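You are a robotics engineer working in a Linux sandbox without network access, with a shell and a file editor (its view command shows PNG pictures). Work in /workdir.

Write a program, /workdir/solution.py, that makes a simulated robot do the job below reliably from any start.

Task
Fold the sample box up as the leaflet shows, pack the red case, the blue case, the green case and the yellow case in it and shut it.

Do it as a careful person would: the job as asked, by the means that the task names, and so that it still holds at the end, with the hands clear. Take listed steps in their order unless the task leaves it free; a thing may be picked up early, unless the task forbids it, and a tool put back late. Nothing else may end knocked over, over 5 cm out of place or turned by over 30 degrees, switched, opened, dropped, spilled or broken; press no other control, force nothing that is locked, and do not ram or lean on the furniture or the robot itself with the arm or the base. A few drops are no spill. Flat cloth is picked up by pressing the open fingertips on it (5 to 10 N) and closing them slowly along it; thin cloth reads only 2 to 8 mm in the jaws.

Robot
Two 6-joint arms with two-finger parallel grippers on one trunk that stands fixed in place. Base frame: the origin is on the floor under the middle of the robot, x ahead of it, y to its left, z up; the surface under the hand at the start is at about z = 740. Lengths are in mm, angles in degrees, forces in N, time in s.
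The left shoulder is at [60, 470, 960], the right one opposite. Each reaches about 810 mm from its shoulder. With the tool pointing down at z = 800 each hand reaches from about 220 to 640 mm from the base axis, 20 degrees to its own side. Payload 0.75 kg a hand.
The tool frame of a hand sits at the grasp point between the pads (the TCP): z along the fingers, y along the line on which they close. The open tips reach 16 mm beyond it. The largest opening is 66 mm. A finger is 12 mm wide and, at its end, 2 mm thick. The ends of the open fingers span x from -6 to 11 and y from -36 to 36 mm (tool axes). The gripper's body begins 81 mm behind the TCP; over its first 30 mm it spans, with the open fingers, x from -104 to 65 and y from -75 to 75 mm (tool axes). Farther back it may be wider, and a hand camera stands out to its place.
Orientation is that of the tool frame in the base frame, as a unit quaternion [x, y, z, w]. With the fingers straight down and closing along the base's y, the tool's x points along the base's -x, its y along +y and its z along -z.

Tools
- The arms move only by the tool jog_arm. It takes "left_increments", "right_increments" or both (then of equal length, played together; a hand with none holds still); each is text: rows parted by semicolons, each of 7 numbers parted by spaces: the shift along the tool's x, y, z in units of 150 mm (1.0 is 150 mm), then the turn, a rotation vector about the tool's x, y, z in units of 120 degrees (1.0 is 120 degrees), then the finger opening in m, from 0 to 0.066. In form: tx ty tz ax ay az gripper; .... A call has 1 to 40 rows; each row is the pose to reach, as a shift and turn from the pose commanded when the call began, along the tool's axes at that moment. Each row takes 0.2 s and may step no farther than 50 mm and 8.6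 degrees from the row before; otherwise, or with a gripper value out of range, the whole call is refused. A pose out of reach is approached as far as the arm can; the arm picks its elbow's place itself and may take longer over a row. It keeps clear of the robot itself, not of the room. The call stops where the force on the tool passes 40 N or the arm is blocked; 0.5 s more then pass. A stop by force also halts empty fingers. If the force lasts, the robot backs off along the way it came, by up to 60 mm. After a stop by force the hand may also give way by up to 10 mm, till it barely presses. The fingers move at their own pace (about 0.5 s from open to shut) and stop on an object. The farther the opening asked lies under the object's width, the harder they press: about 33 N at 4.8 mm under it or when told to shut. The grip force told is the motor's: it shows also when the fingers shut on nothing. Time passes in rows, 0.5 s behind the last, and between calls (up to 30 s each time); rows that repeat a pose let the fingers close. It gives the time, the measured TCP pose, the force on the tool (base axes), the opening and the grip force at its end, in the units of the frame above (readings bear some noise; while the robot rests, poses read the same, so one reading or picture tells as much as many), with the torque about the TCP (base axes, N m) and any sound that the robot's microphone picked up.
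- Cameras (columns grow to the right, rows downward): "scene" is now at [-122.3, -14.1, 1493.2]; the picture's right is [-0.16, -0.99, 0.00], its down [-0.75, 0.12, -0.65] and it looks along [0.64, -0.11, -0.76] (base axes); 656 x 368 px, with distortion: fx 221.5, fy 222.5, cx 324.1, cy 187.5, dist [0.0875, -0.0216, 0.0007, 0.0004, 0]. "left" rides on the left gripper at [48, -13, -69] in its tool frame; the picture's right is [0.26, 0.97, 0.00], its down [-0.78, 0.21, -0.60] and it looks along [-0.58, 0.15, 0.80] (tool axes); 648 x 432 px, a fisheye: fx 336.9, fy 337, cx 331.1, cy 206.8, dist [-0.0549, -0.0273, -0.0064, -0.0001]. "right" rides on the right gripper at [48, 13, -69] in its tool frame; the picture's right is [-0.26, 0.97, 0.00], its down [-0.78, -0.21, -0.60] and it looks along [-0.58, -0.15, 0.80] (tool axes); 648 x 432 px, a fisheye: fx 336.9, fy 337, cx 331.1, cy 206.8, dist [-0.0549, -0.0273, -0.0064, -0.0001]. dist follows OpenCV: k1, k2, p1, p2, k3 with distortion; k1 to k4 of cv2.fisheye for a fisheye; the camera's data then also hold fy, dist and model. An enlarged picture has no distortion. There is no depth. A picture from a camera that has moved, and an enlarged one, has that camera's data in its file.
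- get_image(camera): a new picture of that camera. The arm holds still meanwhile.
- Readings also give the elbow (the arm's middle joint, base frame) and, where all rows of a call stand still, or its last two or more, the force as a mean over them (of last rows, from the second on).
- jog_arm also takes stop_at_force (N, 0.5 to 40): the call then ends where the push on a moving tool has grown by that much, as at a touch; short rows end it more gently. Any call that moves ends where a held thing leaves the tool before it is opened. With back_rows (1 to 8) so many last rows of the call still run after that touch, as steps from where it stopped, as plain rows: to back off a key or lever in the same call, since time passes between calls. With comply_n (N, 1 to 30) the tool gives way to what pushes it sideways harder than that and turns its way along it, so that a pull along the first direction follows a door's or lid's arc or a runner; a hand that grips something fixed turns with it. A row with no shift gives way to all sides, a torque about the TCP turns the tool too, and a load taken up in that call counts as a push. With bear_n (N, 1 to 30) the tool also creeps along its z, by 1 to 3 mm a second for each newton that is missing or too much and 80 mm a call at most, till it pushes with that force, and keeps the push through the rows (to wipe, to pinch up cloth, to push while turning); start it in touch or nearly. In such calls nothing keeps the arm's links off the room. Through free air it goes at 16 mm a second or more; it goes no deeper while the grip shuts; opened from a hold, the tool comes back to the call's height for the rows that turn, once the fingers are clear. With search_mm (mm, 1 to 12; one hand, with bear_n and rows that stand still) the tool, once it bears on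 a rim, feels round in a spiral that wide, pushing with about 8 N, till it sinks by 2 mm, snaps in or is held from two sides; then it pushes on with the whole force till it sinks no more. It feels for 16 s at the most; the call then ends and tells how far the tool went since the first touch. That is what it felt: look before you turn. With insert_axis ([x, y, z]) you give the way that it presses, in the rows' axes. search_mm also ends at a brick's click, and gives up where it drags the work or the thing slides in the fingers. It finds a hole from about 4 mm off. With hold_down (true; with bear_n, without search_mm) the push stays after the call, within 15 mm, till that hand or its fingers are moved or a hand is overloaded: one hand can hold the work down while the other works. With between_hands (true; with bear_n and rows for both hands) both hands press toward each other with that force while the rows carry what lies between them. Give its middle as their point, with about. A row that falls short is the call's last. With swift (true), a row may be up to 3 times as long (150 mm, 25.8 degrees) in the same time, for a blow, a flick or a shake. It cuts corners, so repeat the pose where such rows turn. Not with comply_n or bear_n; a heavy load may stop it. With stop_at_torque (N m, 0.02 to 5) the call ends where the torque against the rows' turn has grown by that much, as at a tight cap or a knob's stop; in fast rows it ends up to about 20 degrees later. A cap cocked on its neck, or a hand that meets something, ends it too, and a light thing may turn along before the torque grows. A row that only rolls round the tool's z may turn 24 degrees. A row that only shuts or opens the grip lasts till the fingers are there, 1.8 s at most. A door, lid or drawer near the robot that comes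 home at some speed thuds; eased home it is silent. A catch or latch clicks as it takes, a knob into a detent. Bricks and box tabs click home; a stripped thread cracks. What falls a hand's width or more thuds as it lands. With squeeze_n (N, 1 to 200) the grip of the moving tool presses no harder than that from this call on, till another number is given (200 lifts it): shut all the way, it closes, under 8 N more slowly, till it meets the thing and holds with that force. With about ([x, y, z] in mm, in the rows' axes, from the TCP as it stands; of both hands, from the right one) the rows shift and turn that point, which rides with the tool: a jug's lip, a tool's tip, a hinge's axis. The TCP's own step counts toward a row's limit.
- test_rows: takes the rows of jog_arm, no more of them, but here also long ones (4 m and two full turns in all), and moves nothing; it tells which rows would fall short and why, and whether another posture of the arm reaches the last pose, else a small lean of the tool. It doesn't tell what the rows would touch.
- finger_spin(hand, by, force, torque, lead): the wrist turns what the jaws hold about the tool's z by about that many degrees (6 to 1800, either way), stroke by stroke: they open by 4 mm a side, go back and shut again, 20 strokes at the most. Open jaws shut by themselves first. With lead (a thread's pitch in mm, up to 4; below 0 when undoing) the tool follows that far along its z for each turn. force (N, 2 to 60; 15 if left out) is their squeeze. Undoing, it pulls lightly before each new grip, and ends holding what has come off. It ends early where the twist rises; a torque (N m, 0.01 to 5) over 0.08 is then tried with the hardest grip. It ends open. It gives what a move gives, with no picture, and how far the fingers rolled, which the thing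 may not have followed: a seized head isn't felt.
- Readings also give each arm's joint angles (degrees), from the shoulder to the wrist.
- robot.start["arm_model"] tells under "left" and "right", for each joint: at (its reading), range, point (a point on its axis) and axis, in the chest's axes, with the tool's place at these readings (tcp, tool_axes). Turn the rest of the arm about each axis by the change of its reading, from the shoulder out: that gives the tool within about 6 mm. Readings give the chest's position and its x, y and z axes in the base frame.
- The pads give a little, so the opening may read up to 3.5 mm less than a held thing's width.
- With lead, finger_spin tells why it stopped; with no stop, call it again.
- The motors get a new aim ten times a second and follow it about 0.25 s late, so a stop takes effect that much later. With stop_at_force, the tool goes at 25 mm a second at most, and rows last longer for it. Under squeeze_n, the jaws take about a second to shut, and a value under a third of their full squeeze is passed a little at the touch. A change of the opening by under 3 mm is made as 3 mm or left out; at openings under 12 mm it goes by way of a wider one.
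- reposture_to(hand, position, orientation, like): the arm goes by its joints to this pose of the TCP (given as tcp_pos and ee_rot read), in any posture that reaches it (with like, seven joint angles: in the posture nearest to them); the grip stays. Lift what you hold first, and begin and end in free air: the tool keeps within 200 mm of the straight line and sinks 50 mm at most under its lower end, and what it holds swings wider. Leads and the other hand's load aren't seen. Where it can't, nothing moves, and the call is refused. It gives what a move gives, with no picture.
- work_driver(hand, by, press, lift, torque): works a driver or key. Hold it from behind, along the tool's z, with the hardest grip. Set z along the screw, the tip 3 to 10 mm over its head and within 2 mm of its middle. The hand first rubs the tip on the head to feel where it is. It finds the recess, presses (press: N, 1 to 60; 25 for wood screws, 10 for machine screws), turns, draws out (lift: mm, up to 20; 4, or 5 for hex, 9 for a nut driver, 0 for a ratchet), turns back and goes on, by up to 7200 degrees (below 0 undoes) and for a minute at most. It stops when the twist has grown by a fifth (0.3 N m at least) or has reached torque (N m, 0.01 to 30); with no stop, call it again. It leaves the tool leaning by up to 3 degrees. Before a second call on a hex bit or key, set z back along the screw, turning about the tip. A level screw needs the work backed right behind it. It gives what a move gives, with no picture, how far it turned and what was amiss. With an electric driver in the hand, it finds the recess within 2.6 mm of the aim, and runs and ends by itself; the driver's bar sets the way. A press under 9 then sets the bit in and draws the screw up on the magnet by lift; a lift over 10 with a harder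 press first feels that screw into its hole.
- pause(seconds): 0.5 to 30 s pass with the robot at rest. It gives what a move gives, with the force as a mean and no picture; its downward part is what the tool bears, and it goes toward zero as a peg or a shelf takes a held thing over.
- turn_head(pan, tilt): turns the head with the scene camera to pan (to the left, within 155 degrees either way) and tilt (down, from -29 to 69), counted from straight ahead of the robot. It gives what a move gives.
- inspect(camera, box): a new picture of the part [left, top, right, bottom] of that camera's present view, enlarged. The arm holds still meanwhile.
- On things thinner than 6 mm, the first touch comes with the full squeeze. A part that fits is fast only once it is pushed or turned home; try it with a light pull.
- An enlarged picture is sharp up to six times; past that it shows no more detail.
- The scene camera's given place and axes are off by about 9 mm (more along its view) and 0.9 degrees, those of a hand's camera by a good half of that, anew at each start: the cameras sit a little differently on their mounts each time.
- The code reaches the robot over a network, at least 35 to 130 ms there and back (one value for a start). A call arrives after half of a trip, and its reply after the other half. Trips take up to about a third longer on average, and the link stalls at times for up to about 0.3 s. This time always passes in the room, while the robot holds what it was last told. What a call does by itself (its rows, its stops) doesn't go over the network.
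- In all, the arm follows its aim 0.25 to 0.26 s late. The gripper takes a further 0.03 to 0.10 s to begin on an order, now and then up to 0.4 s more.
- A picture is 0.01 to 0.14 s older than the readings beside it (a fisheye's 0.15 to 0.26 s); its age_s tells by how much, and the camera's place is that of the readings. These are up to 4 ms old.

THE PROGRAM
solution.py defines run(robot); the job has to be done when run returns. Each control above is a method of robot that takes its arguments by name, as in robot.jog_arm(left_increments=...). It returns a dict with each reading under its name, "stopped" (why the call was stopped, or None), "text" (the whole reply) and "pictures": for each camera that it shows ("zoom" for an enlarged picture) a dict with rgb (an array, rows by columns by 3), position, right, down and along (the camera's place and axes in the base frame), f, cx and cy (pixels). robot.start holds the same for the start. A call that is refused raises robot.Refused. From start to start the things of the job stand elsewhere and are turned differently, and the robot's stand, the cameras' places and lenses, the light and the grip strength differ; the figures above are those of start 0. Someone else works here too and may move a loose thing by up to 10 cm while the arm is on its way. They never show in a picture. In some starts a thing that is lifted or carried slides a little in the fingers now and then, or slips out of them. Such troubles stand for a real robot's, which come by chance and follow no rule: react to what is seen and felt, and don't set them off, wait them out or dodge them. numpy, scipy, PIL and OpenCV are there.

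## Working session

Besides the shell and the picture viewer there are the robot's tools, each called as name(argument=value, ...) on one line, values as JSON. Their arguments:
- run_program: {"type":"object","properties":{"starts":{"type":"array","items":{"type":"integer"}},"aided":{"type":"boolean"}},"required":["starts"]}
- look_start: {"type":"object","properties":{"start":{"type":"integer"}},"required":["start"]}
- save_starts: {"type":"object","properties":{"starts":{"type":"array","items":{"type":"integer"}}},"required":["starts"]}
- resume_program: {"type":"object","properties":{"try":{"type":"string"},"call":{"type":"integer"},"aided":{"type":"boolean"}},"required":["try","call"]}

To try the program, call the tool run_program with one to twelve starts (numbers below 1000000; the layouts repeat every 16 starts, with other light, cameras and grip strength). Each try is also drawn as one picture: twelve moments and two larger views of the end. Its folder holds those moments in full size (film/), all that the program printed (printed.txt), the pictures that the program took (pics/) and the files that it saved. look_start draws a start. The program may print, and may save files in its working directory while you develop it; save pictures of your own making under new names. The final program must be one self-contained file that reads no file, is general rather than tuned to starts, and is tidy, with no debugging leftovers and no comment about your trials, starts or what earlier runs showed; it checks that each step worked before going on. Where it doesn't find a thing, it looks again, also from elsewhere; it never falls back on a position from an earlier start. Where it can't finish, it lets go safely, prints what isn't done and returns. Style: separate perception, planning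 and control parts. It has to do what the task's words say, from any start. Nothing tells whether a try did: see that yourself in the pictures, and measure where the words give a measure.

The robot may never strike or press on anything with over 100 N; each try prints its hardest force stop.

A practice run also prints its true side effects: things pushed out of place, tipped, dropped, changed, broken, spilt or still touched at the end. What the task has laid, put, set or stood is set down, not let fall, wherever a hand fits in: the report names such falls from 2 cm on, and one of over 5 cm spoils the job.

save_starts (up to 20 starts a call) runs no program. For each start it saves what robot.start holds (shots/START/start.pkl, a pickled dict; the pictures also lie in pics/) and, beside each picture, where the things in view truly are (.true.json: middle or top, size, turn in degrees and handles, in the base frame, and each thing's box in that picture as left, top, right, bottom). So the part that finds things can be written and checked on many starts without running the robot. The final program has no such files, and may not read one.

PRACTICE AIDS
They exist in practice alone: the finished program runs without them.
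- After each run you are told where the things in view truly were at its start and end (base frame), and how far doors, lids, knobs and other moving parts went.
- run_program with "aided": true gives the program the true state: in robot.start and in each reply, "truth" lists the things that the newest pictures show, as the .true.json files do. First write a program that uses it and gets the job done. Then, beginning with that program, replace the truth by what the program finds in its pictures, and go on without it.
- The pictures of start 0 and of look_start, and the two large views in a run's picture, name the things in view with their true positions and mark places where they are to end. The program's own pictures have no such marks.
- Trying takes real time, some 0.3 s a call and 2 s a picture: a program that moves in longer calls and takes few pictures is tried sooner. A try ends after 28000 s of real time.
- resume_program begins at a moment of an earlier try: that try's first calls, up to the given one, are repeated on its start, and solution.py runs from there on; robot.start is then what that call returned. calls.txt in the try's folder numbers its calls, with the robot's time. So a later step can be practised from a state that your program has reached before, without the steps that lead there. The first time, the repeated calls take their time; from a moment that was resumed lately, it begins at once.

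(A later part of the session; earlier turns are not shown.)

View /tmp/ends_143a.png

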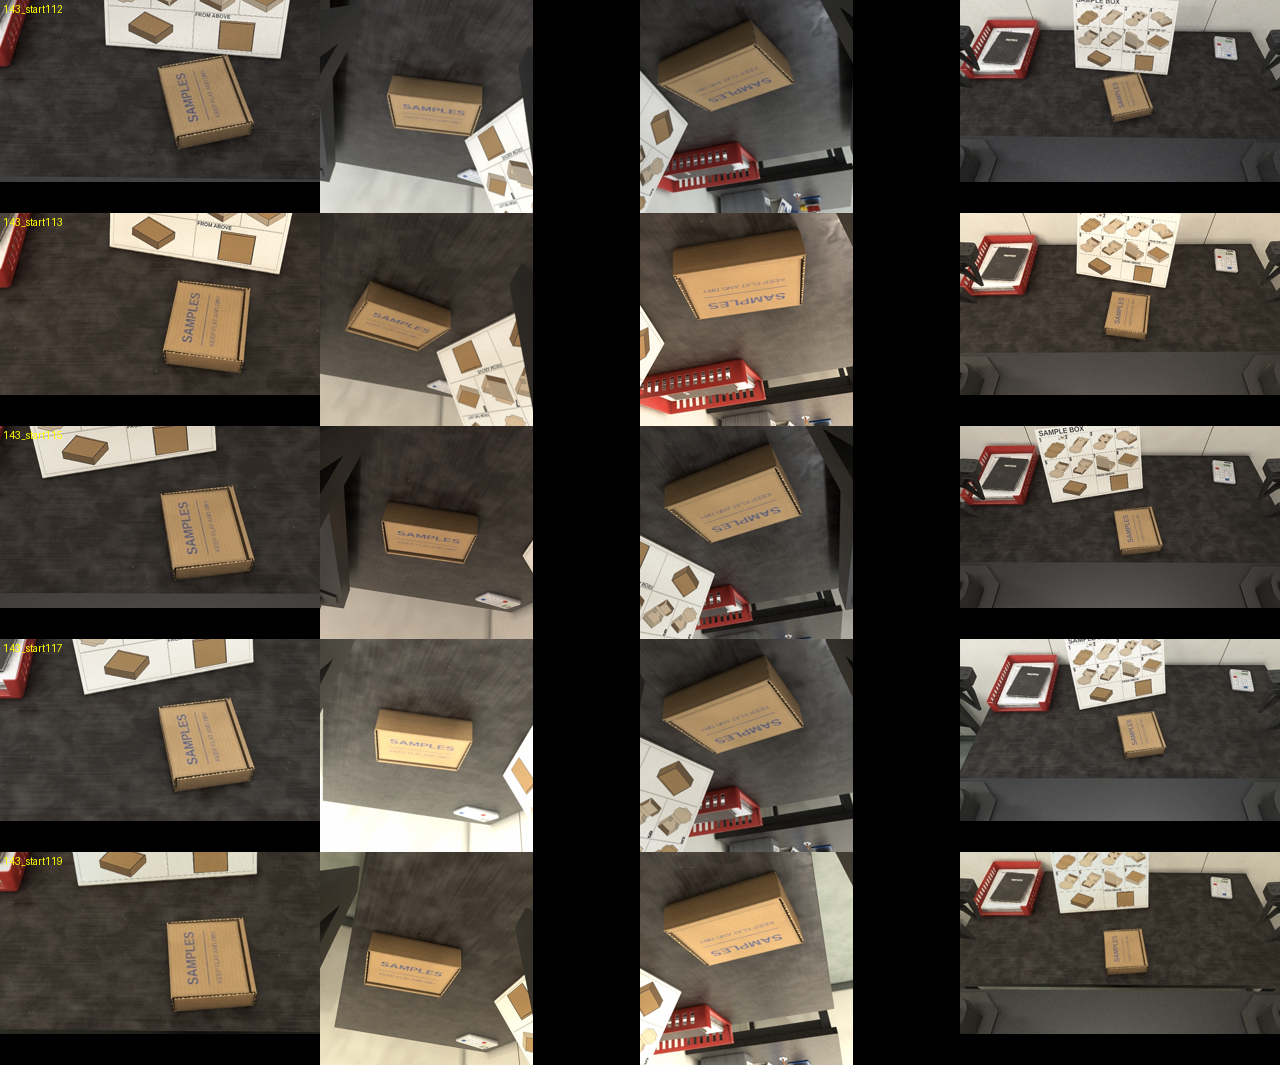

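```bash
cd /workdir; python3 -c "
from PIL import Image
ps=['runs/143_start112/pics/%s_zoom.png'%n for n in (989,990,991,992,995,996)]
im=Image.new('RGB',(1500,1000))
for i,p in enumerate(ps):
    a=Image.open(p).convert('RGB'); print(a.size); a.thumbnail((500,500)); im.paste(a,((i%3)*500,(i//3)*500))
im.save('/tmp/e112.png')"; tail -30 runs/143_start112/calls.txt | cut -c1-150
```

```text
(656, 373)
(648, 648)
(648, 648)
(656, 373)
(656, 373)
(648, 648)
1031 1972.0 s jog_arm
1032 1973.6 s jog_arm
1033 1978.6 s jog_arm
1034 1978.7 s inspect
1035 1979.5 s jog_arm
1036 1980.3 s jog_arm
1037 1981.0 s jog_arm
1038 1981.8 s jog_arm
1039 1982.6 s jog_arm
1040 1989.6 s jog_arm
1041 1992.5 s jog_arm
1042 1993.7 s jog_arm
1043 1993.8 s inspect
1044 1995.5 s jog_arm
1045 1995.5 s inspect
1046 1999.8 s jog_arm
1047 2001.0 s jog_arm
1048 2002.0 s jog_arm
1049 2002.9 s jog_arm
1050 2004.1 s jog_arm
1051 2006.3 s jog_arm
1052 2008.3 s jog_arm
1053 2013.8 s pause
1054 2016.2 s jog_arm
1055 2021.6 s jog_arm
1056 2026.1 s jog_arm
1057 2026.1 s inspect
1058 2026.2 s inspect
1059 2026.4 s inspect
1060 2028.8 s inspect
```

View /tmp/e112.png

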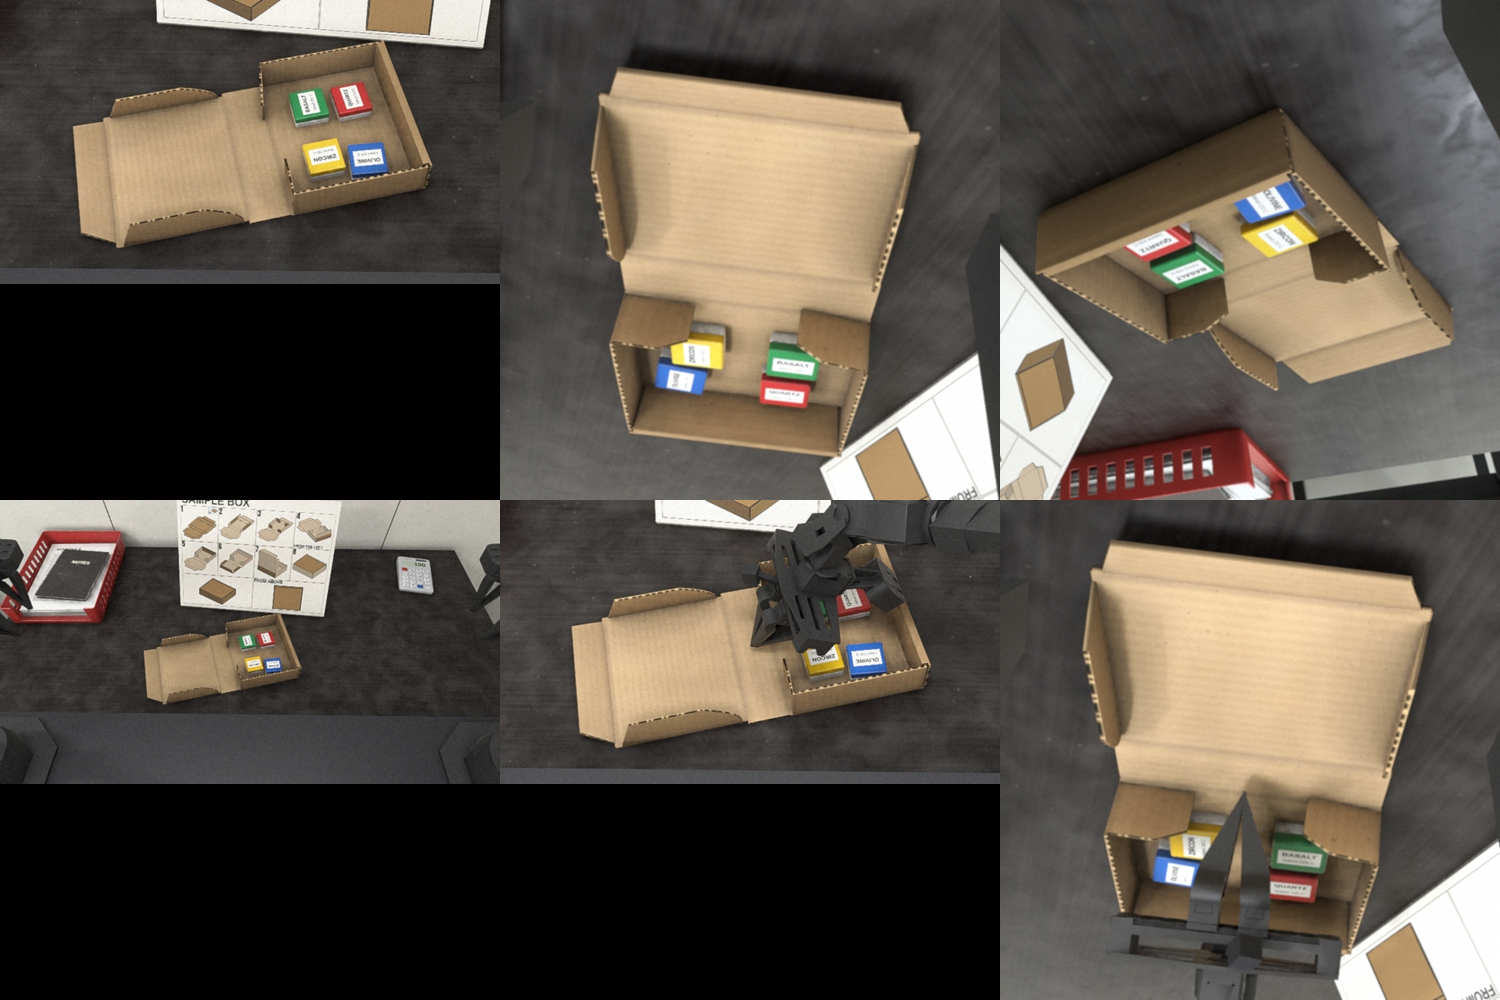

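View /tmp/ends_143b.png

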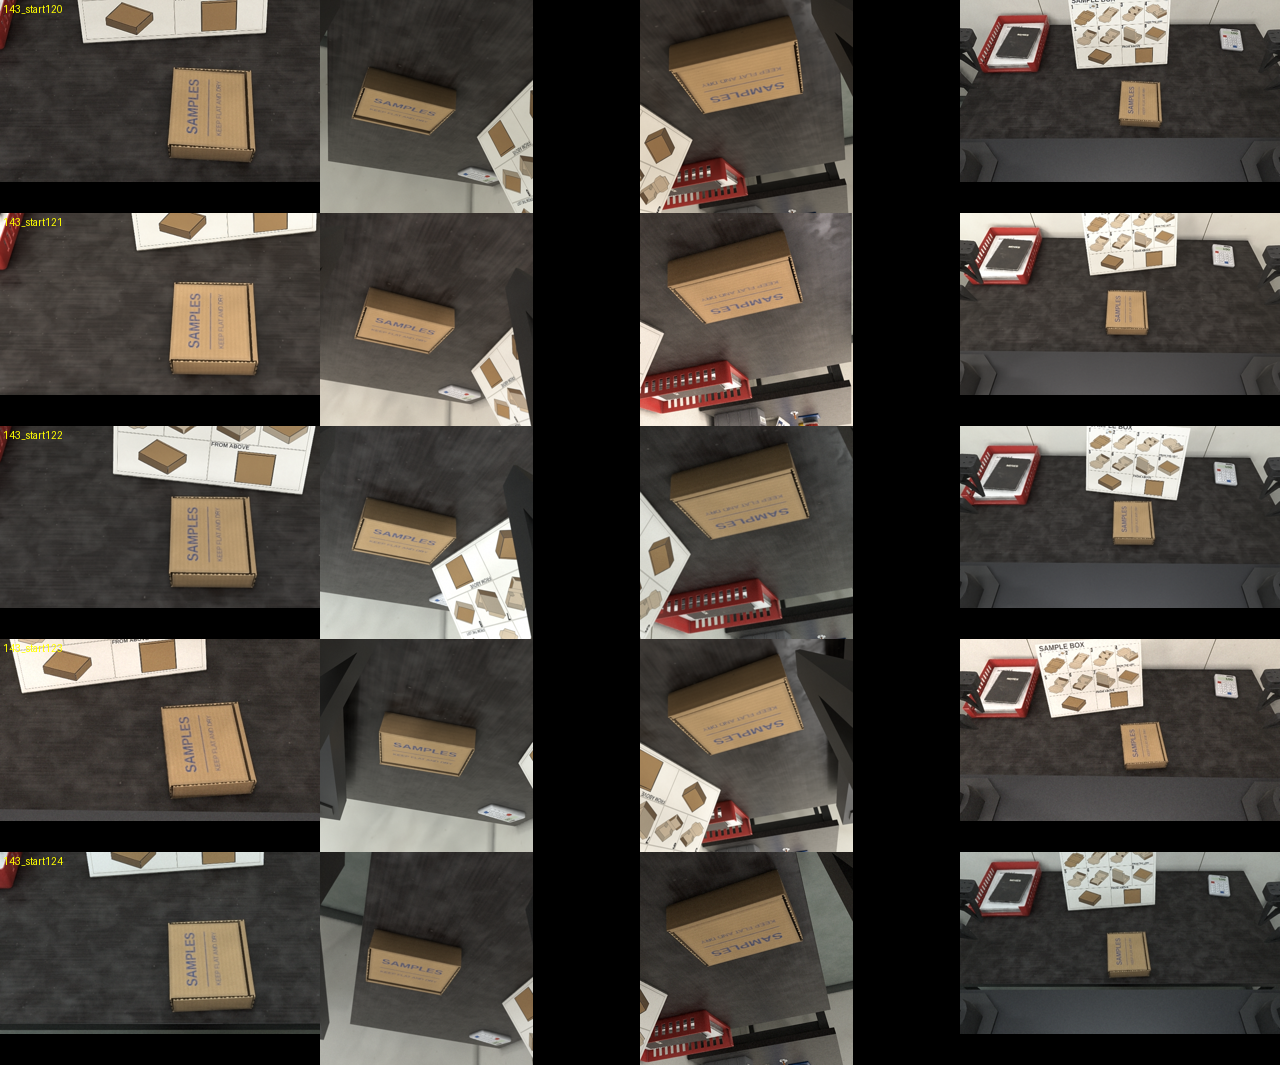

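View /tmp/ends_144.png

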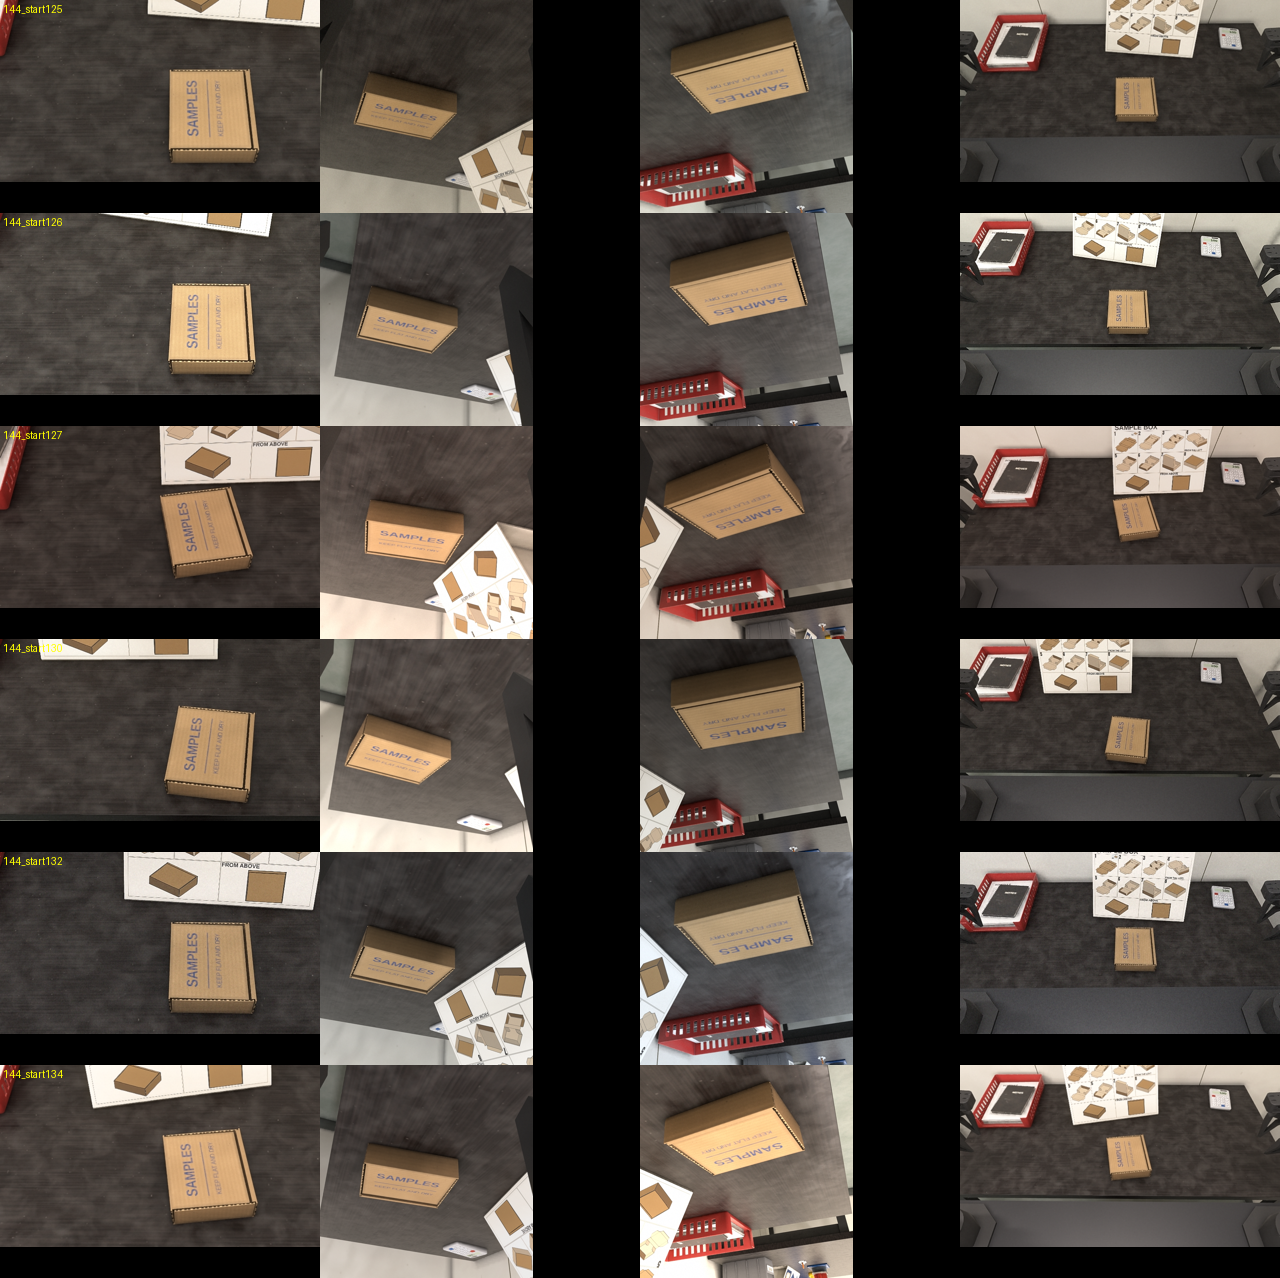

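```bash
cd /workdir; python3 -c "
from PIL import Image
import glob,os
ps=sorted(glob.glob('runs/143_start112/pics/*.png'),key=lambda p:int(os.path.basename(p).split('_')[0]))[-6:]
print(ps)
im=Image.new('RGB',(1950,1300))
for i,p in enumerate(ps):
    a=Image.open(p).convert('RGB'); a.thumbnail((650,650)); im.paste(a,((i%3)*650,(i//3)*650))
im.save('/tmp/e112.png')"
```

```text
['runs/143_start112/pics/1108_zoom.png', 'runs/143_start112/pics/1110_zoom.png', 'runs/143_start112/pics/1123_zoom.png', 'runs/143_start112/pics/1124_zoom.png', 'runs/143_start112/pics/1125_zoom.png', 'runs/143_start112/pics/1126_zoom.png']
```

View /tmp/e112.png

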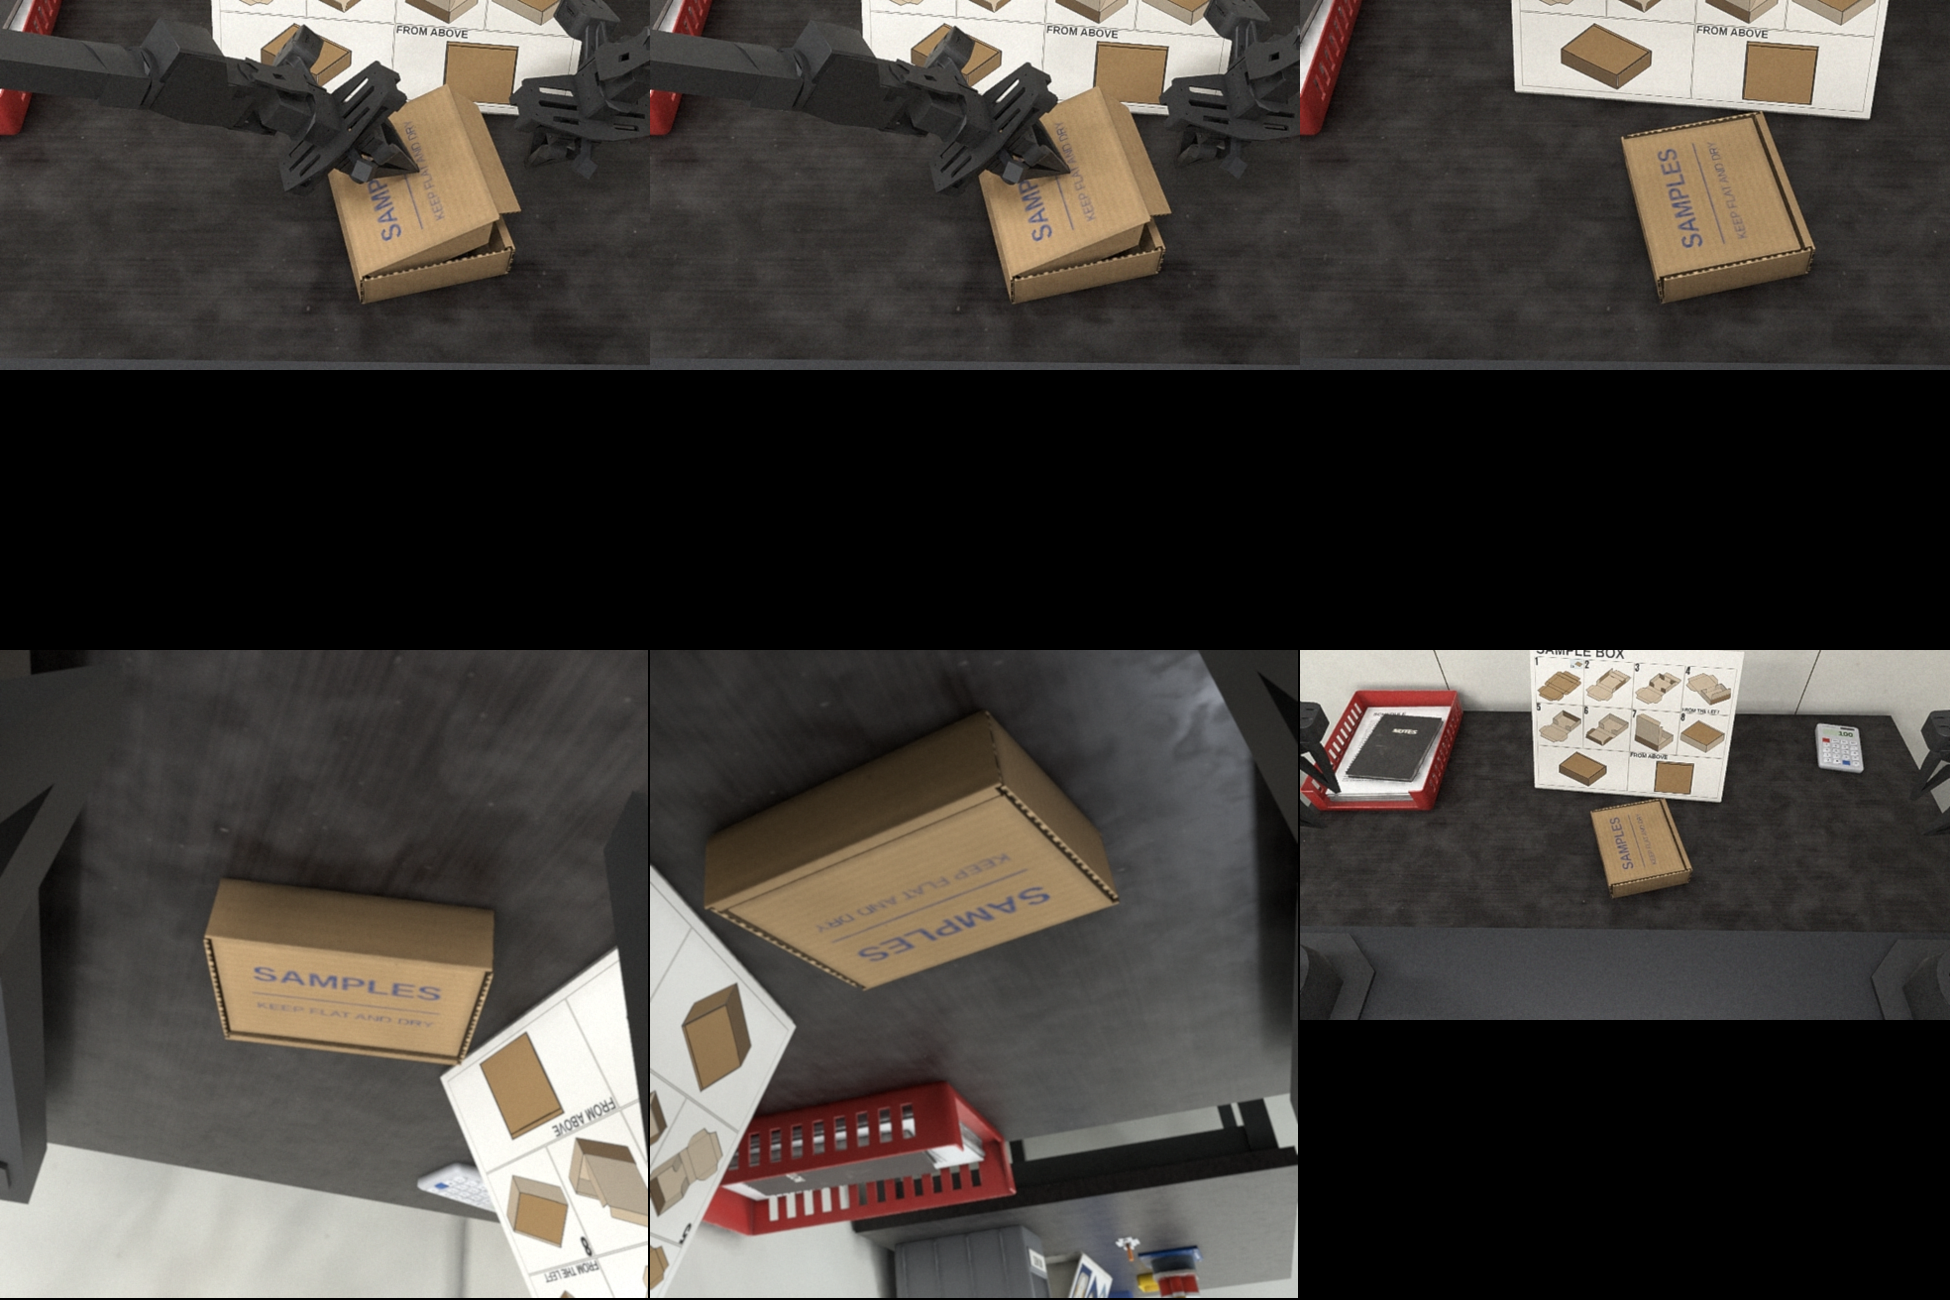

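```bash
cd /workdir; wc solution.py; grep -n -i -E "start [0-9]|starts|trial|run [0-9]|debug|truth|open\(|pickle|\.save|imwrite|TODO|XXX|earlier|aided|np\.load|import " solution.py; grep -n -E "^(class |def |# ={3,}|# -{3,}|# [A-Z]{4,})" solution.py | head -150
```

```text
  2701  16384 133956 solution.py
7:import collections
8:import contextlib
9:import functools
10:import itertools
11:import re
13:import cv2
14:import numpy as np
15:from scipy.ndimage import map_coordinates
16:from scipy.spatial import cKDTree
17:from scipy.spatial.transform import Rotation
993:                    trial = np.clip(state + sign * step, LOWEST, HIGHEST)
994:                    score = self.score(trial, scale)
997:                    state, best = trial, score
1225:        todo = [{name: (poses[name][k], grips[name][k]) for name in poses} for k in range(len(next(iter(poses.values()))))]
1226:        while todo:
1228:            for step in todo:
1244:            todo = rows[40:]
1252:                todo = rows[done:]
2691:    todo = [("looking round", job.survey)] + job.steps()
2693:        while todo:
2694:            todo[0][1]()
2695:            print(f"Done: {todo.pop(0)[0]}.")
2697:        print(f"Stopped: {reason}. Not done: {', '.join(name for name, _ in todo)}.")
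19:# ======================================================================================
21:# ======================================================================================
27:class Failed(Exception):
31:def vec(*values):
35:def unit(v):
40:def sin(deg):
44:def cos(deg):
48:def heading(v):
52:def wrap(deg, period=360.0):
56:def pose(p=(0.0, 0.0, 0.0), R=None):
64:def inverse(T):
68:def apply(T, points):
72:def turn(rotation_vector):
76:def turn_of(R):
80:def rx(deg):
85:def ry(deg):
90:def rz(deg):
95:def nudge(x):
100:def nudge_of(T):
104:def on_table(x, y, yaw):
108:def block(x, y, z):
112:def blend(A, B, f):
117:def gap_between(A, B):
123:# ======================================================================================
125:# ======================================================================================
143:def shoulder(hand):
147:def joint_frames(hand, q):
156:def tool_at(hand, q):
160:def joints_for(hand, T):
181:def joint_margin(hand, T):
187:def joint_torques(frames, point, force, upto=5):
197:def sag_and_friction(frames):
205:def true_tool(hand, read, errors):
211:def joints_to_read(hand, T, errors):
216:# ======================================================================================
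219:# ======================================================================================
230:def mirrored(half):
234:def make_panels():
265:def panel_poses(angles):
275:def inside_polygon(outline, points):
285:def make_rim(step=4.0):
311:def fold_points(poses, panel, points):
316:def rim_points(angles):
321:def distance_to_block(points, low, high):
331:def case_block(low=0.0, high=CASE_HEIGHT, width=CASE_WIDTH):
335:def resting_case(tilt):
341:def upright(case):
345:def lies_flat(case):
349:# ======================================================================================
351:# ======================================================================================
356:def camera_pose(picture):
361:def tool_reading(reply, hand):
365:def project(picture, points):
385:def sample(image, pixels, order=1):
389:def brownness(rgb):
398:def finger_solids(opening):
407:def hand_body_solids(hand):
412:def arm_solids(hand, tool, opening):
421:def blot_out(mask, picture, solid):
432:def clear_view(picture, camera, solids, margin):
447:def falling_edges(image, clear, pixels, normals, reach, level):
461:def finger_outline(opening):
476:def first_hits(poses, eye, rays):
492:class Estimate:
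665:def table_view(picture, camera, xs, ys, z):
671:def find_blank(picture, camera, solids):
704:def colour_gains(picture, camera, box):
714:def colour_mask(rgb, colour):
719:def find_case(picture, camera, gains, colour, clear, near=None):
748:class CaseView:
784:def fit_case(views, near):
813:def find_obstacles(picture, camera, clear, known):
828:def find_drawings(picture, camera, card, distances):
837:def make_corners():
861:def painting_order(points, pixels, stack, facing):
877:def draw_box(picture, to_camera, angles, shape, scale):
902:def card_evidence(rgb, clear):
928:def folding(**degrees):
932:def with_angles(state, angles):
936:def state_corners(state):
949:class View:
974:class BoxFit:
1032:def likely_states(state, hinge):
1038:# ======================================================================================
1040:# ======================================================================================
1047:class Stopped(Failed):
1051:def tip_at(point, R, part=(0, 0, 0)):
1056:def raised(T, mm):
1060:def raised_to(T, height):
1064:class Hand:
1132:class Way:
1143:class Motion:
1266:def leaning(azimuth, lean, roll=0.0):
1272:def bearing(hand, point):
1276:def park_pose(hand):
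1280:# ======================================================================================
1282:# ======================================================================================
1285:def edge_points(solid, step=16.0):
1300:def finger_points(opening, sides=(1, -1), step=1.0):
1308:def hand_points(hand, T, opening):
1312:def arm_points(hand, T, opening):
1318:def arms_apart(one, other):
1324:def box_clearance(points, angles):
1335:def case_clearance(points, case):
1340:def outline_of(points, step=12.0):
1349:class Shadow:
1360:class Room:
1400:def crease_frame(hinge, along, angles=None):
1407:def crease_torque(hinge, angle):
1413:def jaws(point, finger, tilt, opening, flip, lean=0.0):
1422:class Stroke:
1463:def hands_apart(worker, holder):
1468:def variants(alongs, leans=(0,)):
1472:def crack_strokes(hinge, width, alongs, tilt=36):
1494:def lift_path(width, start, angle):
1504:def sweep_strokes(hinge, width, alongs, start, end, press):
1520:def ear_strokes(ear, end=139, start=0, height=8):
1540:def on_inner_wall(front, top, inner, radius):
1548:def locking_runs(flip, lean):
1561:def pinch_strokes():
1568:def roll_strokes(front, top, inner):
1608:def bend_strokes(front, top):
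1622:def ridge_strokes():
1632:def lift_strokes(flap, angle=30):
1647:def behind_lid(back, lid, radius):
1652:def back_strokes(start, end=94):
1667:def lid_strokes(radius=86):
1686:def wall_strokes(force=22):
1702:def hold_strokes(spots, force=22):
1711:def floor_strokes(states, cases):
1721:def square_strokes(side):
1731:def clamp_strokes(force=22):
1751:def case_grip(lean):
1756:def packed_pose(colour):
1760:def put_strokes(colour, hand):
1766:class Task:
1813:def blank_shadow(angles):
1817:def slide_between(start, boxes, f):
1823:def find_place(task, later, box, angles, room, first_yaw):
1854:def sweep_between(hand, a, b):
1862:def find_route(hand, start, goal, height, room_at):
1884:def case_picks(case, opening, room_at):
1896:def lean_of(tool):
1900:def find_case_move(picks, targets, room_at):
1916:def free_spots(colour, box, room):
1922:def spare_places(colour, box, taken, room):
1936:class Flap:
1952:def crack_task(hinge):
1958:def keeps_off(states, cases=()):
1964:def sweep_task(hinge, angles):
```

```bash
cd /workdir; wc -l src/*; cat src/main.py 2>/dev/null | head -330
```

```text
      0 src/__pycache__
     93 src/armmodel.py
    133 src/boxmodel.py
    231 src/control.py
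    114 src/geom.py
      6 src/head.txt
     16 src/main.py
    720 src/plan.py
    700 src/skills.py
    202 src/track.py
    490 src/vision.py
     15 src/work.py
   2720 total
from skills import *


def run(robot):
    job = Job(robot)
    todo = [("looking round", job.survey)] + job.steps()
    try:
        while todo:
            todo[0][1]()
            print(f"Done: {todo.pop(0)[0]}.")
    except Exception as reason:
        print(f"Stopped: {reason}. Not done: {', '.join(name for name, _ in todo)}.")
        try:
            job.retreat()
        except (Failed, robot.Refused):
            print("The hands could not be taken clear.")wc: src/__pycache__: Is a directory
```

```bash
cd /workdir; cat src/head.txt; sed -n 1,360p src/skills.py
```

```text
"""Folds the sample box as its leaflet shows, packs the four cases in it and shuts it.

The file goes from models (geometry, arms, box) over perception, control and planning to the skills that join them.
The arms' and cameras' errors are learnt from the flat blank first. From then on the place and the hinge angles of
the box are fitted to pictures after every stroke, and each step is repeated until they show it done.
"""
from plan import *

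# ======================================================================================
# Skills
# ======================================================================================


TABLE = block((190, 800), (-560, 560), (TABLE_Z,))


def around(xy, size):
    return block(xy[0] + vec(-size, size), xy[1] + vec(-size, size), (TABLE_Z + CASE_HEIGHT,))


class Cell:
    """The robot, and what its cameras tell."""

    def __init__(self, robot):
        self.robot = robot
        self.estimate = Estimate(robot.start)
        self.motion = Motion(robot, self.estimate)
        self.hands = self.motion.hands
        self.gains = {}
        self.room = Room(None, {})
        self.drawings = []
        self.searched = {}      # the poses of cases that a search has found, until they are taken
        self.astray = {}        # where a case that has to be looked for has left the hand

    def solids(self):
        return [s for h in self.hands.values() for s in arm_solids(h.name, h.tool, h.width)]

    def picture(self, camera):
        return self.robot.get_image(camera=camera)["pictures"][camera]

    def zoom(self, points, margin=6, name="scene"):
        """An enlarged picture that holds these points of the base frame."""
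        whole = self.overview if name == "scene" else self.estimate.hand_view(name, self.hands[name].read)
        pixels = project(whole, apply(inverse(self.estimate.camera(name, whole)), points))
        size = vec(*whole["rgb"].shape[1::-1])
        low = np.clip(pixels.min(0) - margin, 0, size - 60)
        high = np.clip(pixels.max(0) + margin, low + 60, size)
        return self.robot.inspect(camera=name, box=[int(v) for v in (*low, *high)])["pictures"]["zoom"]

    def parked(self):
        return [name for name, hand in self.hands.items() if gap_between(hand.goal, park_pose(name))[0] < 1]

    def corners(self, names=PANELS):
        poses = panel_poses(self.estimate.angles)
        return np.vstack([apply(self.estimate.box @ poses[n], np.c_[PANELS[n][3], np.zeros(len(PANELS[n][3]))])
                          for n in names])

    def find_box(self):
        """Find the flat blank, whichever way round it lies. The head stays where it has seen it from."""
        est = self.estimate
        prior = est.x.copy(), est.cov.copy()
        middle = vec(0, (FLAP_END_V + INNER_END_V) / 2, 0)
        for pan, tilt in ((0, 55), (0, 48), (15, 55), (-15, 55)):
            est.x, est.cov = prior[0].copy(), prior[1].copy()
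            self.robot.turn_head(pan=pan, tilt=tilt)
            self.overview = self.picture("scene")
            place = find_blank(self.overview, est.camera("scene", self.overview), self.solids())
            est.reset(est.BOX, place, (30, 30, 5))
            zoom = self.zoom(self.corners(), 10)
            for guess in (place, vec(*apply(on_table(*place), 2 * middle)[:2], wrap(place[2] + 180))):
                est.x, est.cov = prior[0].copy(), prior[1].copy()
                est.reset(est.BOX, guess, (30, 30, 5))
                fitting, _ = est.see_box("scene", zoom, self.solids(), (20, 14, 10, 6, 4, 3, 3))
                print("blank", place, fitting)  # dev
                if fitting > 130:
                    self.gains["scene"] = colour_gains(zoom, est.camera("scene", zoom), est.box)
                    self.first_yaw = est.x[est.BOX][2]
                    return
        raise Failed("the flat box is not to be seen")

    def look_at_table(self):
        """Find the cases, and the first time also whatever else stands on the table."""
        picture = self.zoom(TABLE)
        camera = self.estimate.camera("scene", picture)
        clear = clear_view(picture, camera, self.solids(), 2)
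        found = {colour: find_case(picture, camera, self.gains["scene"], colour, clear) for colour in CASE_SPOTS}
        self.room.cases = self.searched | {colour: case for colour, case in found.items()
                                           if case is not None and lies_flat(self.searched.get(colour, case))}
        if self.room.distances is None:
            known = [self.corners([name]) for name in PANELS]
            known += [apply(case, case_block(0, 20, 48)) for case in self.room.cases.values()]
            self.room.distances = find_obstacles(picture, camera, clear, known)
            card = card_evidence(picture["rgb"] * self.gains["scene"], clear)[..., 0] > 0
            self.drawings = find_drawings(picture, camera, card, self.room.distances)

    def view(self, name, points):
        picture = self.zoom(points, 13, name)
        camera = self.estimate.camera(name, picture)
        hiding = self.solids() + [apply(case, case_block(0, 22, 44)) for case in self.room.cases.values()]
        hiding += self.drawings if name == "scene" else []
        return View(name, picture, camera, self.gains[name], clear_view(picture, camera, hiding, 4), points)

    def observe(self, *hinges, place_only=False):
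        """Look where the box lies now and how it is folded; these hinges have been worked on."""
        est = self.estimate
        for _ in range(4):
            before = est.state
            guesses = likely_states(before, hinges[0]) if hinges else [before]
            points = np.vstack([state_corners(guess) for guess in guesses])
            fit = BoxFit([self.view(name, points) for name in ["scene"] + self.parked()], before)
            est.state = fit.place(before) if place_only else fit.solve(guesses, hinges)
            if np.abs(est.state - before)[:3] @ (1, 1, 3) < 16:
                break
        if len(self.parked()) == 2:
            self.look_at_table()

    def see_case(self, colour, hand):
        picture = self.picture(hand)
        camera = self.estimate.camera(hand, picture)
        return find_case(picture, camera, self.gains[hand], colour, clear_view(picture, camera, self.solids(), 2),
                         self.room.cases[colour][:2, 3])

    def case_view(self, colour, name, points):
        picture = self.zoom(points, 4, name)
        camera = self.estimate.camera(name, picture)
        others = [apply(case, case_block(0, 21, 44)) for case in self.room.without([colour]).cases.values()]
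        return CaseView(picture, camera, self.gains[name], colour, clear_view(picture, camera, self.solids() + others, 1))


class Hands(Cell):
    """Moves of the hands that every step is made of."""

    def room_at(self, hand, tool, opening, gap=12, cases=()):
        """By how many mm a hand at this pose is farther from the box, the cases and the room than it has to be."""
        points = hand_points(hand, tool, opening)
        return min(box_clearance(apply(inverse(self.estimate.box), points), self.estimate.angles) - gap,
                   apply(tool, BODY_POINTS[hand])[:, 2].min() - TABLE_Z - 8,
                   self.room.clearance(np.eye(4)[None], Shadow(points - TABLE_Z * UP, lambda p: p[:, :2]))[0] - 4,
                   *(case_clearance(points, case) - 5 for case in cases))

    def travel(self, hand, tool, grip=None, height=110, pace=46, **options):
        other = next(h for h in self.hands.values() if h.name != hand)
        others = arm_points(other.name, other.tool, other.width)
        opening = max(self.hands[hand].width, grip or 0)

        def room_at(T):
            return min(self.room_at(hand, T, opening), arms_apart(others, arm_points(hand, T, opening)) - 28)
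        poses = find_route(hand, self.hands[hand].goal, tool, height, room_at)
        self.motion.move(hand, Way(poses[0], pace=25), *[Way(T, grip, pace=pace) for T in poses[1:-1]],
                         Way(poses[-1], grip, pace=25), free=True, **options)

    def park(self, *hands):
        for hand in hands or sorted(SIDE, key=lambda h: -self.hands[h].tip[2]):
            if gap_between(self.hands[hand].goal, park_pose(hand))[0] > 1:
                self.travel(hand, park_pose(hand), WIDE_OPEN)

    def retreat(self):
        """Let go and get both hands clear, wherever they were stopped."""
        for _ in range(4):
            with contextlib.suppress(Stopped):
                for hand in self.hands.values():
                    self.motion.reposture(hand.name, raised(hand.read, 8))
                for hand in self.hands.values():
                    if hand.tip[2] < TABLE_Z + 110:
                        opening = min(hand.width + 12, WIDE_OPEN)
                        self.motion.move(hand.name, Way(hand.goal, opening, rest=3), Way(hand.goal @ pose((0, 0, -45)), pace=8))
                return self.park()
        raise Failed("the hands are caught")

    def calibrate(self, hand):
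        """Look at the flat blank from several sides, to learn where the hand and its camera truly are.
        False if the pictures do not match."""
        est, s = self.estimate, SIDE[hand]
        views = [((0, 20 + 40 * s, 45), 20, 0), ((0, 30 * s, 110), 10, 60), ((0, 60 + 60 * s, 120), 15, -60),
                 ((-20, 60 + 130 * s, 90), -10, 0), ((20, 60 * s, 100), 30, 0),
                 ((0, 60, 160), 10, 30), ((0, 60 + 90 * s, 150), 0, -30), ((0, 90 * s, 140), 20, 0)]
        matched = 0
        for at, lean, roll in views:
            p = apply(est.box, at)
            p[0] = np.clip(p[0], 300, 440)
            poses = [tip_at(p, leaning(bearing(hand, p), lean + more, roll)) for more in (0, 10, 20, 30)]
            T = next((T for T in poses if joint_margin(hand, T) > 3 and self.room_at(hand, T, WIDE_OPEN) > 0), None)
            if T is None or matched == 4:
                continue
            self.travel(hand, T, WIDE_OPEN, height=90)
            picture = self.picture(hand)
            if hand in self.gains:
                matched += est.match_box(hand, picture, self.solids(), (40, 30, 20, 12, 8, 5, 3, 3) if matched < 2 else (16, 10, 6, 3, 3))
            else:
                est.see_fingers(hand, picture, self.hands[hand].width)
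                self.gains[hand] = colour_gains(picture, est.camera(hand, picture), est.box)
        self.park(hand)
        return matched >= 2

    def survey(self):
        """Find the blank and calibrate both hands on it; all over again if it is moved meanwhile."""
        est = self.estimate
        prior = est.x.copy(), est.cov.copy()
        for hand in SIDE:
            self.motion.reposture(hand, park_pose(hand))
        for _ in range(4):
            est.x, est.cov, self.gains, self.room = prior[0].copy(), prior[1].copy(), {}, Room(None, {})
            self.find_box()
            self.look_at_table()
            calibrated = all(self.calibrate(hand) for hand in SIDE)
            state = est.state
            moved = BoxFit([self.view("scene", state_corners(state))], state).place(state) - state
            print("moved", calibrated, moved[:3])  # dev
            if calibrated and np.abs(moved[:3]) @ (1, 1, 3) < 12:
                self.room.distances = None
                self.look_at_table()
                est.state = BoxFit([self.view(hand, state_corners(state)) for hand in SIDE], state).aim(state)
                return
        raise Failed("the hands' cameras do not find the box")

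    def approach(self, stroke):
        way = stroke.first.seen_from(self.estimate.box)
        self.travel(stroke.hand, way.tool, way.grip)

    def aim(self, stroke):
        """Look once more where the box is, and set the hand exactly at the stroke's start."""
        self.observe(place_only=True)
        self.motion.move(stroke.hand, stroke.first.seen_from(self.estimate.box), free=True)
        self.motion.settle(stroke.hand)

    def do(self, stroke, *runs, push=0.0, **options):
        """Play runs of a stroke, with a force (base axes) on top of the planned one."""
        for run in runs:
            ways = [way.seen_from(self.estimate.box) for way in stroke.runs[run]]
            for way in ways:
                way.force += push
            self.motion.move(stroke.hand, *ways, **options)
            self.note(stroke, run)  # dev


class Handling(Hands):
    """Moving the cases and the box."""

    def packed(self):
        """The poses in the box frame of the cases that lie upright and well within it."""
        poses = {colour: inverse(self.estimate.box) @ case for colour, case in self.room.cases.items() if lies_flat(case)}
        return {colour: pose(CARD * UP) @ T for colour, T in poses.items()
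                if not distance_to_block(apply(T, case_block())[:, :2], vec(-74, -57), vec(74, 62)).any()}

    def look_down_on(self, xy):
        """Bring a hand's camera over a point of the table. Gives the hand, or None."""
        options = [(hand, tip_at((*xy, TABLE_Z + 95), leaning(bearing(hand, (*xy, 0)), lean, roll)))
                   for lean in (0, 15, 30, 45) for hand in sorted(SIDE, key=lambda h: -SIDE[h] * xy[1]) for roll in (0, 180, 90, -90)]
        for hand, tool in options:
            if joint_margin(hand, tool) > 4 and self.room_at(hand, tool, WIDE_OPEN) > 0:
                self.travel(hand, tool, WIDE_OPEN)
                return hand
        return None

    def search_case(self, colour):
        """Find a case whichever way up it lies: with the head's camera where it slipped and on the whole table,
        then with a hand's camera from above."""
        free = self.room.distances > 8
        places = [self.astray.pop(colour)] if colour in self.astray else []
        places.append(self.estimate.box[:2, 3])
        sightings = [self.case_view(colour, "scene", points).locate(free) for points in [around(xy, 160) for xy in places] + [TABLE]]
        print("   sightings", sightings)  # dev
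        places = [xy for xy, area in sightings if area > 900] + [xy for xy, area in sightings if 150 < area <= 900] + places
        for xy in places + [vec(x, y) for x in (330, 560) for y in (-380, -130, 130, 380)]:
            from_head = self.case_view(colour, "scene", around(xy, 130))
            hand = self.look_down_on(xy)
            if hand:
                views = [from_head, self.case_view(colour, hand, around(xy, 75))]
                self.park(hand)
                near = np.hypot(MAP_X[:, None] - xy[0], MAP_Y - xy[1]) < 110
                case, area = max((fit_case(views, view.locate(free & near)[0]) for view in views), key=lambda fit: fit[1])
                if area > 600:
                    if lies_flat(case):
                        case[2, 3] = TABLE_Z
                    self.room.cases[colour] = self.searched[colour] = case
                    return
        raise Failed(f"the {colour} case is not to be seen")

    def case_move(self, colour, case, targets):
        others = self.room.without([colour]).cases.values()

        def room_at(hand, tool, opening):
            return self.room_at(hand, tool, opening, 4, others)
        for opening in (62, 50):
            move = find_case_move(list(case_picks(case, opening, room_at)), targets(), room_at)
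            if move:
                return *move, opening
        return None

    def carry(self, colour, targets):
        """Take a case to the first of the targets() that a hand can take it to. False if there is none."""
        case = self.room.cases[colour]
        move = self.case_move(colour, case, targets)
        if move is None:
            return False
        name, planned, put, opening = move
        hand = self.hands[name]
        self.travel(name, planned @ pose((0, 0, -60)), opening)
        seen = self.searched.pop(colour) if colour in self.searched else self.see_case(colour, name)
        if seen is not None and np.linalg.norm(seen[:2, 3] - case[:2, 3]) < 20:
            turned = wrap(heading(seen[:, 0]) - heading(case[:, 0]), 90)
            pick = pose(seen[:3, 3], rz(turned)) @ pose(-case[:3, 3]) @ planned
            self.motion.move(name, Way(pick @ pose((0, 0, -28))), free=True)
            self.motion.settle(name)
            self.motion.move(name, Way(pick, pace=8))
            self.motion.move(name, Way(pick, 0, rest=6), squeeze_n=200)
            print("   grip", colour, name, hand.width, hand.tip - apply(pick, TIP), lean_of(pick), lean_of(put))  # dev
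            if abs(hand.width - CASE_WIDTH + 1) < 4:
                self.set_down(colour, hand, put)
                if not upright(put @ inverse(planned) @ case):
                    self.astray[colour] = hand.tip[:2]
            self.motion.move(name, Way(hand.goal, min(hand.width + 12, WIDE_OPEN), rest=4), Way(hand.goal @ pose((0, 0, -28)), pace=8))
        self.park()
        self.observe()
        return True

    def set_down(self, colour, hand, put):
        try:
            self.travel(hand.name, raised(put, 62), height=70, pace=30, carrying=True)
            self.motion.move(hand.name, Way(raised(put, 24), pace=12), free=True, carrying=True)
            self.motion.settle(hand.name, carrying=True)
            self.motion.move(hand.name, Way(put, force=(0, 0, -3), pace=5, rest=1), carrying=True)
            print("   put", hand.width, hand.tip - apply(put, TIP), hand.felt)  # dev
        except Stopped:
            self.astray[colour] = hand.tip[:2]
            raise

    def set_aside(self, colour, taken=np.zeros((0, 2))):
        """Put a case down within easy reach, out of the way of the box and of the taken points. One that
        is not upright is turned as far toward that as one grip allows. False if no hand can take it."""
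        places = spare_places(colour, self.estimate.box, np.vstack([taken, self.corners()[:, :2]]), self.room)

        def on_edge():
            edges = (place @ resting_case(90) for place in places[:8] + places[24::5])
            return (edge for edge in edges if self.case_move(colour, edge, lambda: places))
        ways = [lambda: places, on_edge, lambda: [place @ resting_case(180) for place in places]]
        return any(self.carry(colour, targets) for targets in ways[:1 if upright(self.room.cases[colour]) else 3])

    def slide_box(self, target):
        """Press on the card and slide it. The hand that it turns about presses lightly, so as not to brake it."""
        est = self.estimate
        ends = np.array([est.box, target])
        choices = (task.choice(ends, self.room, 2) for task in slide_tasks(est.angles, self.packed().values()))
        strokes = [stroke for stroke in next(filter(None, choices), ()) if stroke]
        if not strokes:
            raise Failed("no hand can slide the box")
        for stroke in strokes:
            self.approach(stroke)
            self.aim(stroke)
            self.do(stroke, "press")
        start, presses = est.box, {stroke.hand: stroke.runs["press"][0] for stroke in strokes}
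        held = {name: apply(inverse(start), self.hands[name].tip) for name in presses}
        lengths = {name: np.linalg.norm(apply(target, held[name]) - self.hands[name].tip) for name in presses}
        wanted = {name: 5 + 10 * (length / max(lengths.values())) ** 2 for name, length in lengths.items()}
        forces, leads = dict(wanted), {name: np.zeros(3) for name in presses}

        def drag(box):
            self.motion.run({name: [Way(pose(leads[name]) @ box @ way.tool, force=-forces[name] * UP, pace=12)]
                             for name, way in presses.items()})
            for name in presses:
                forces[name] = np.clip(forces[name] + 0.6 * (wanted[name] - self.hands[name].felt[2]), 3, 24)
            print("   slide", [(n[0], self.hands[n].felt, round(float(forces[n]))) for n in presses])  # dev
        for f in np.linspace(0, 1, int(max(lengths.values()) / 20) + 2):
            drag(blend(start, target, f))
        for _ in range(3):
            short = {name: (apply(target, held[name]) - self.hands[name].tip) * (1, 1, 0) for name in presses}
```

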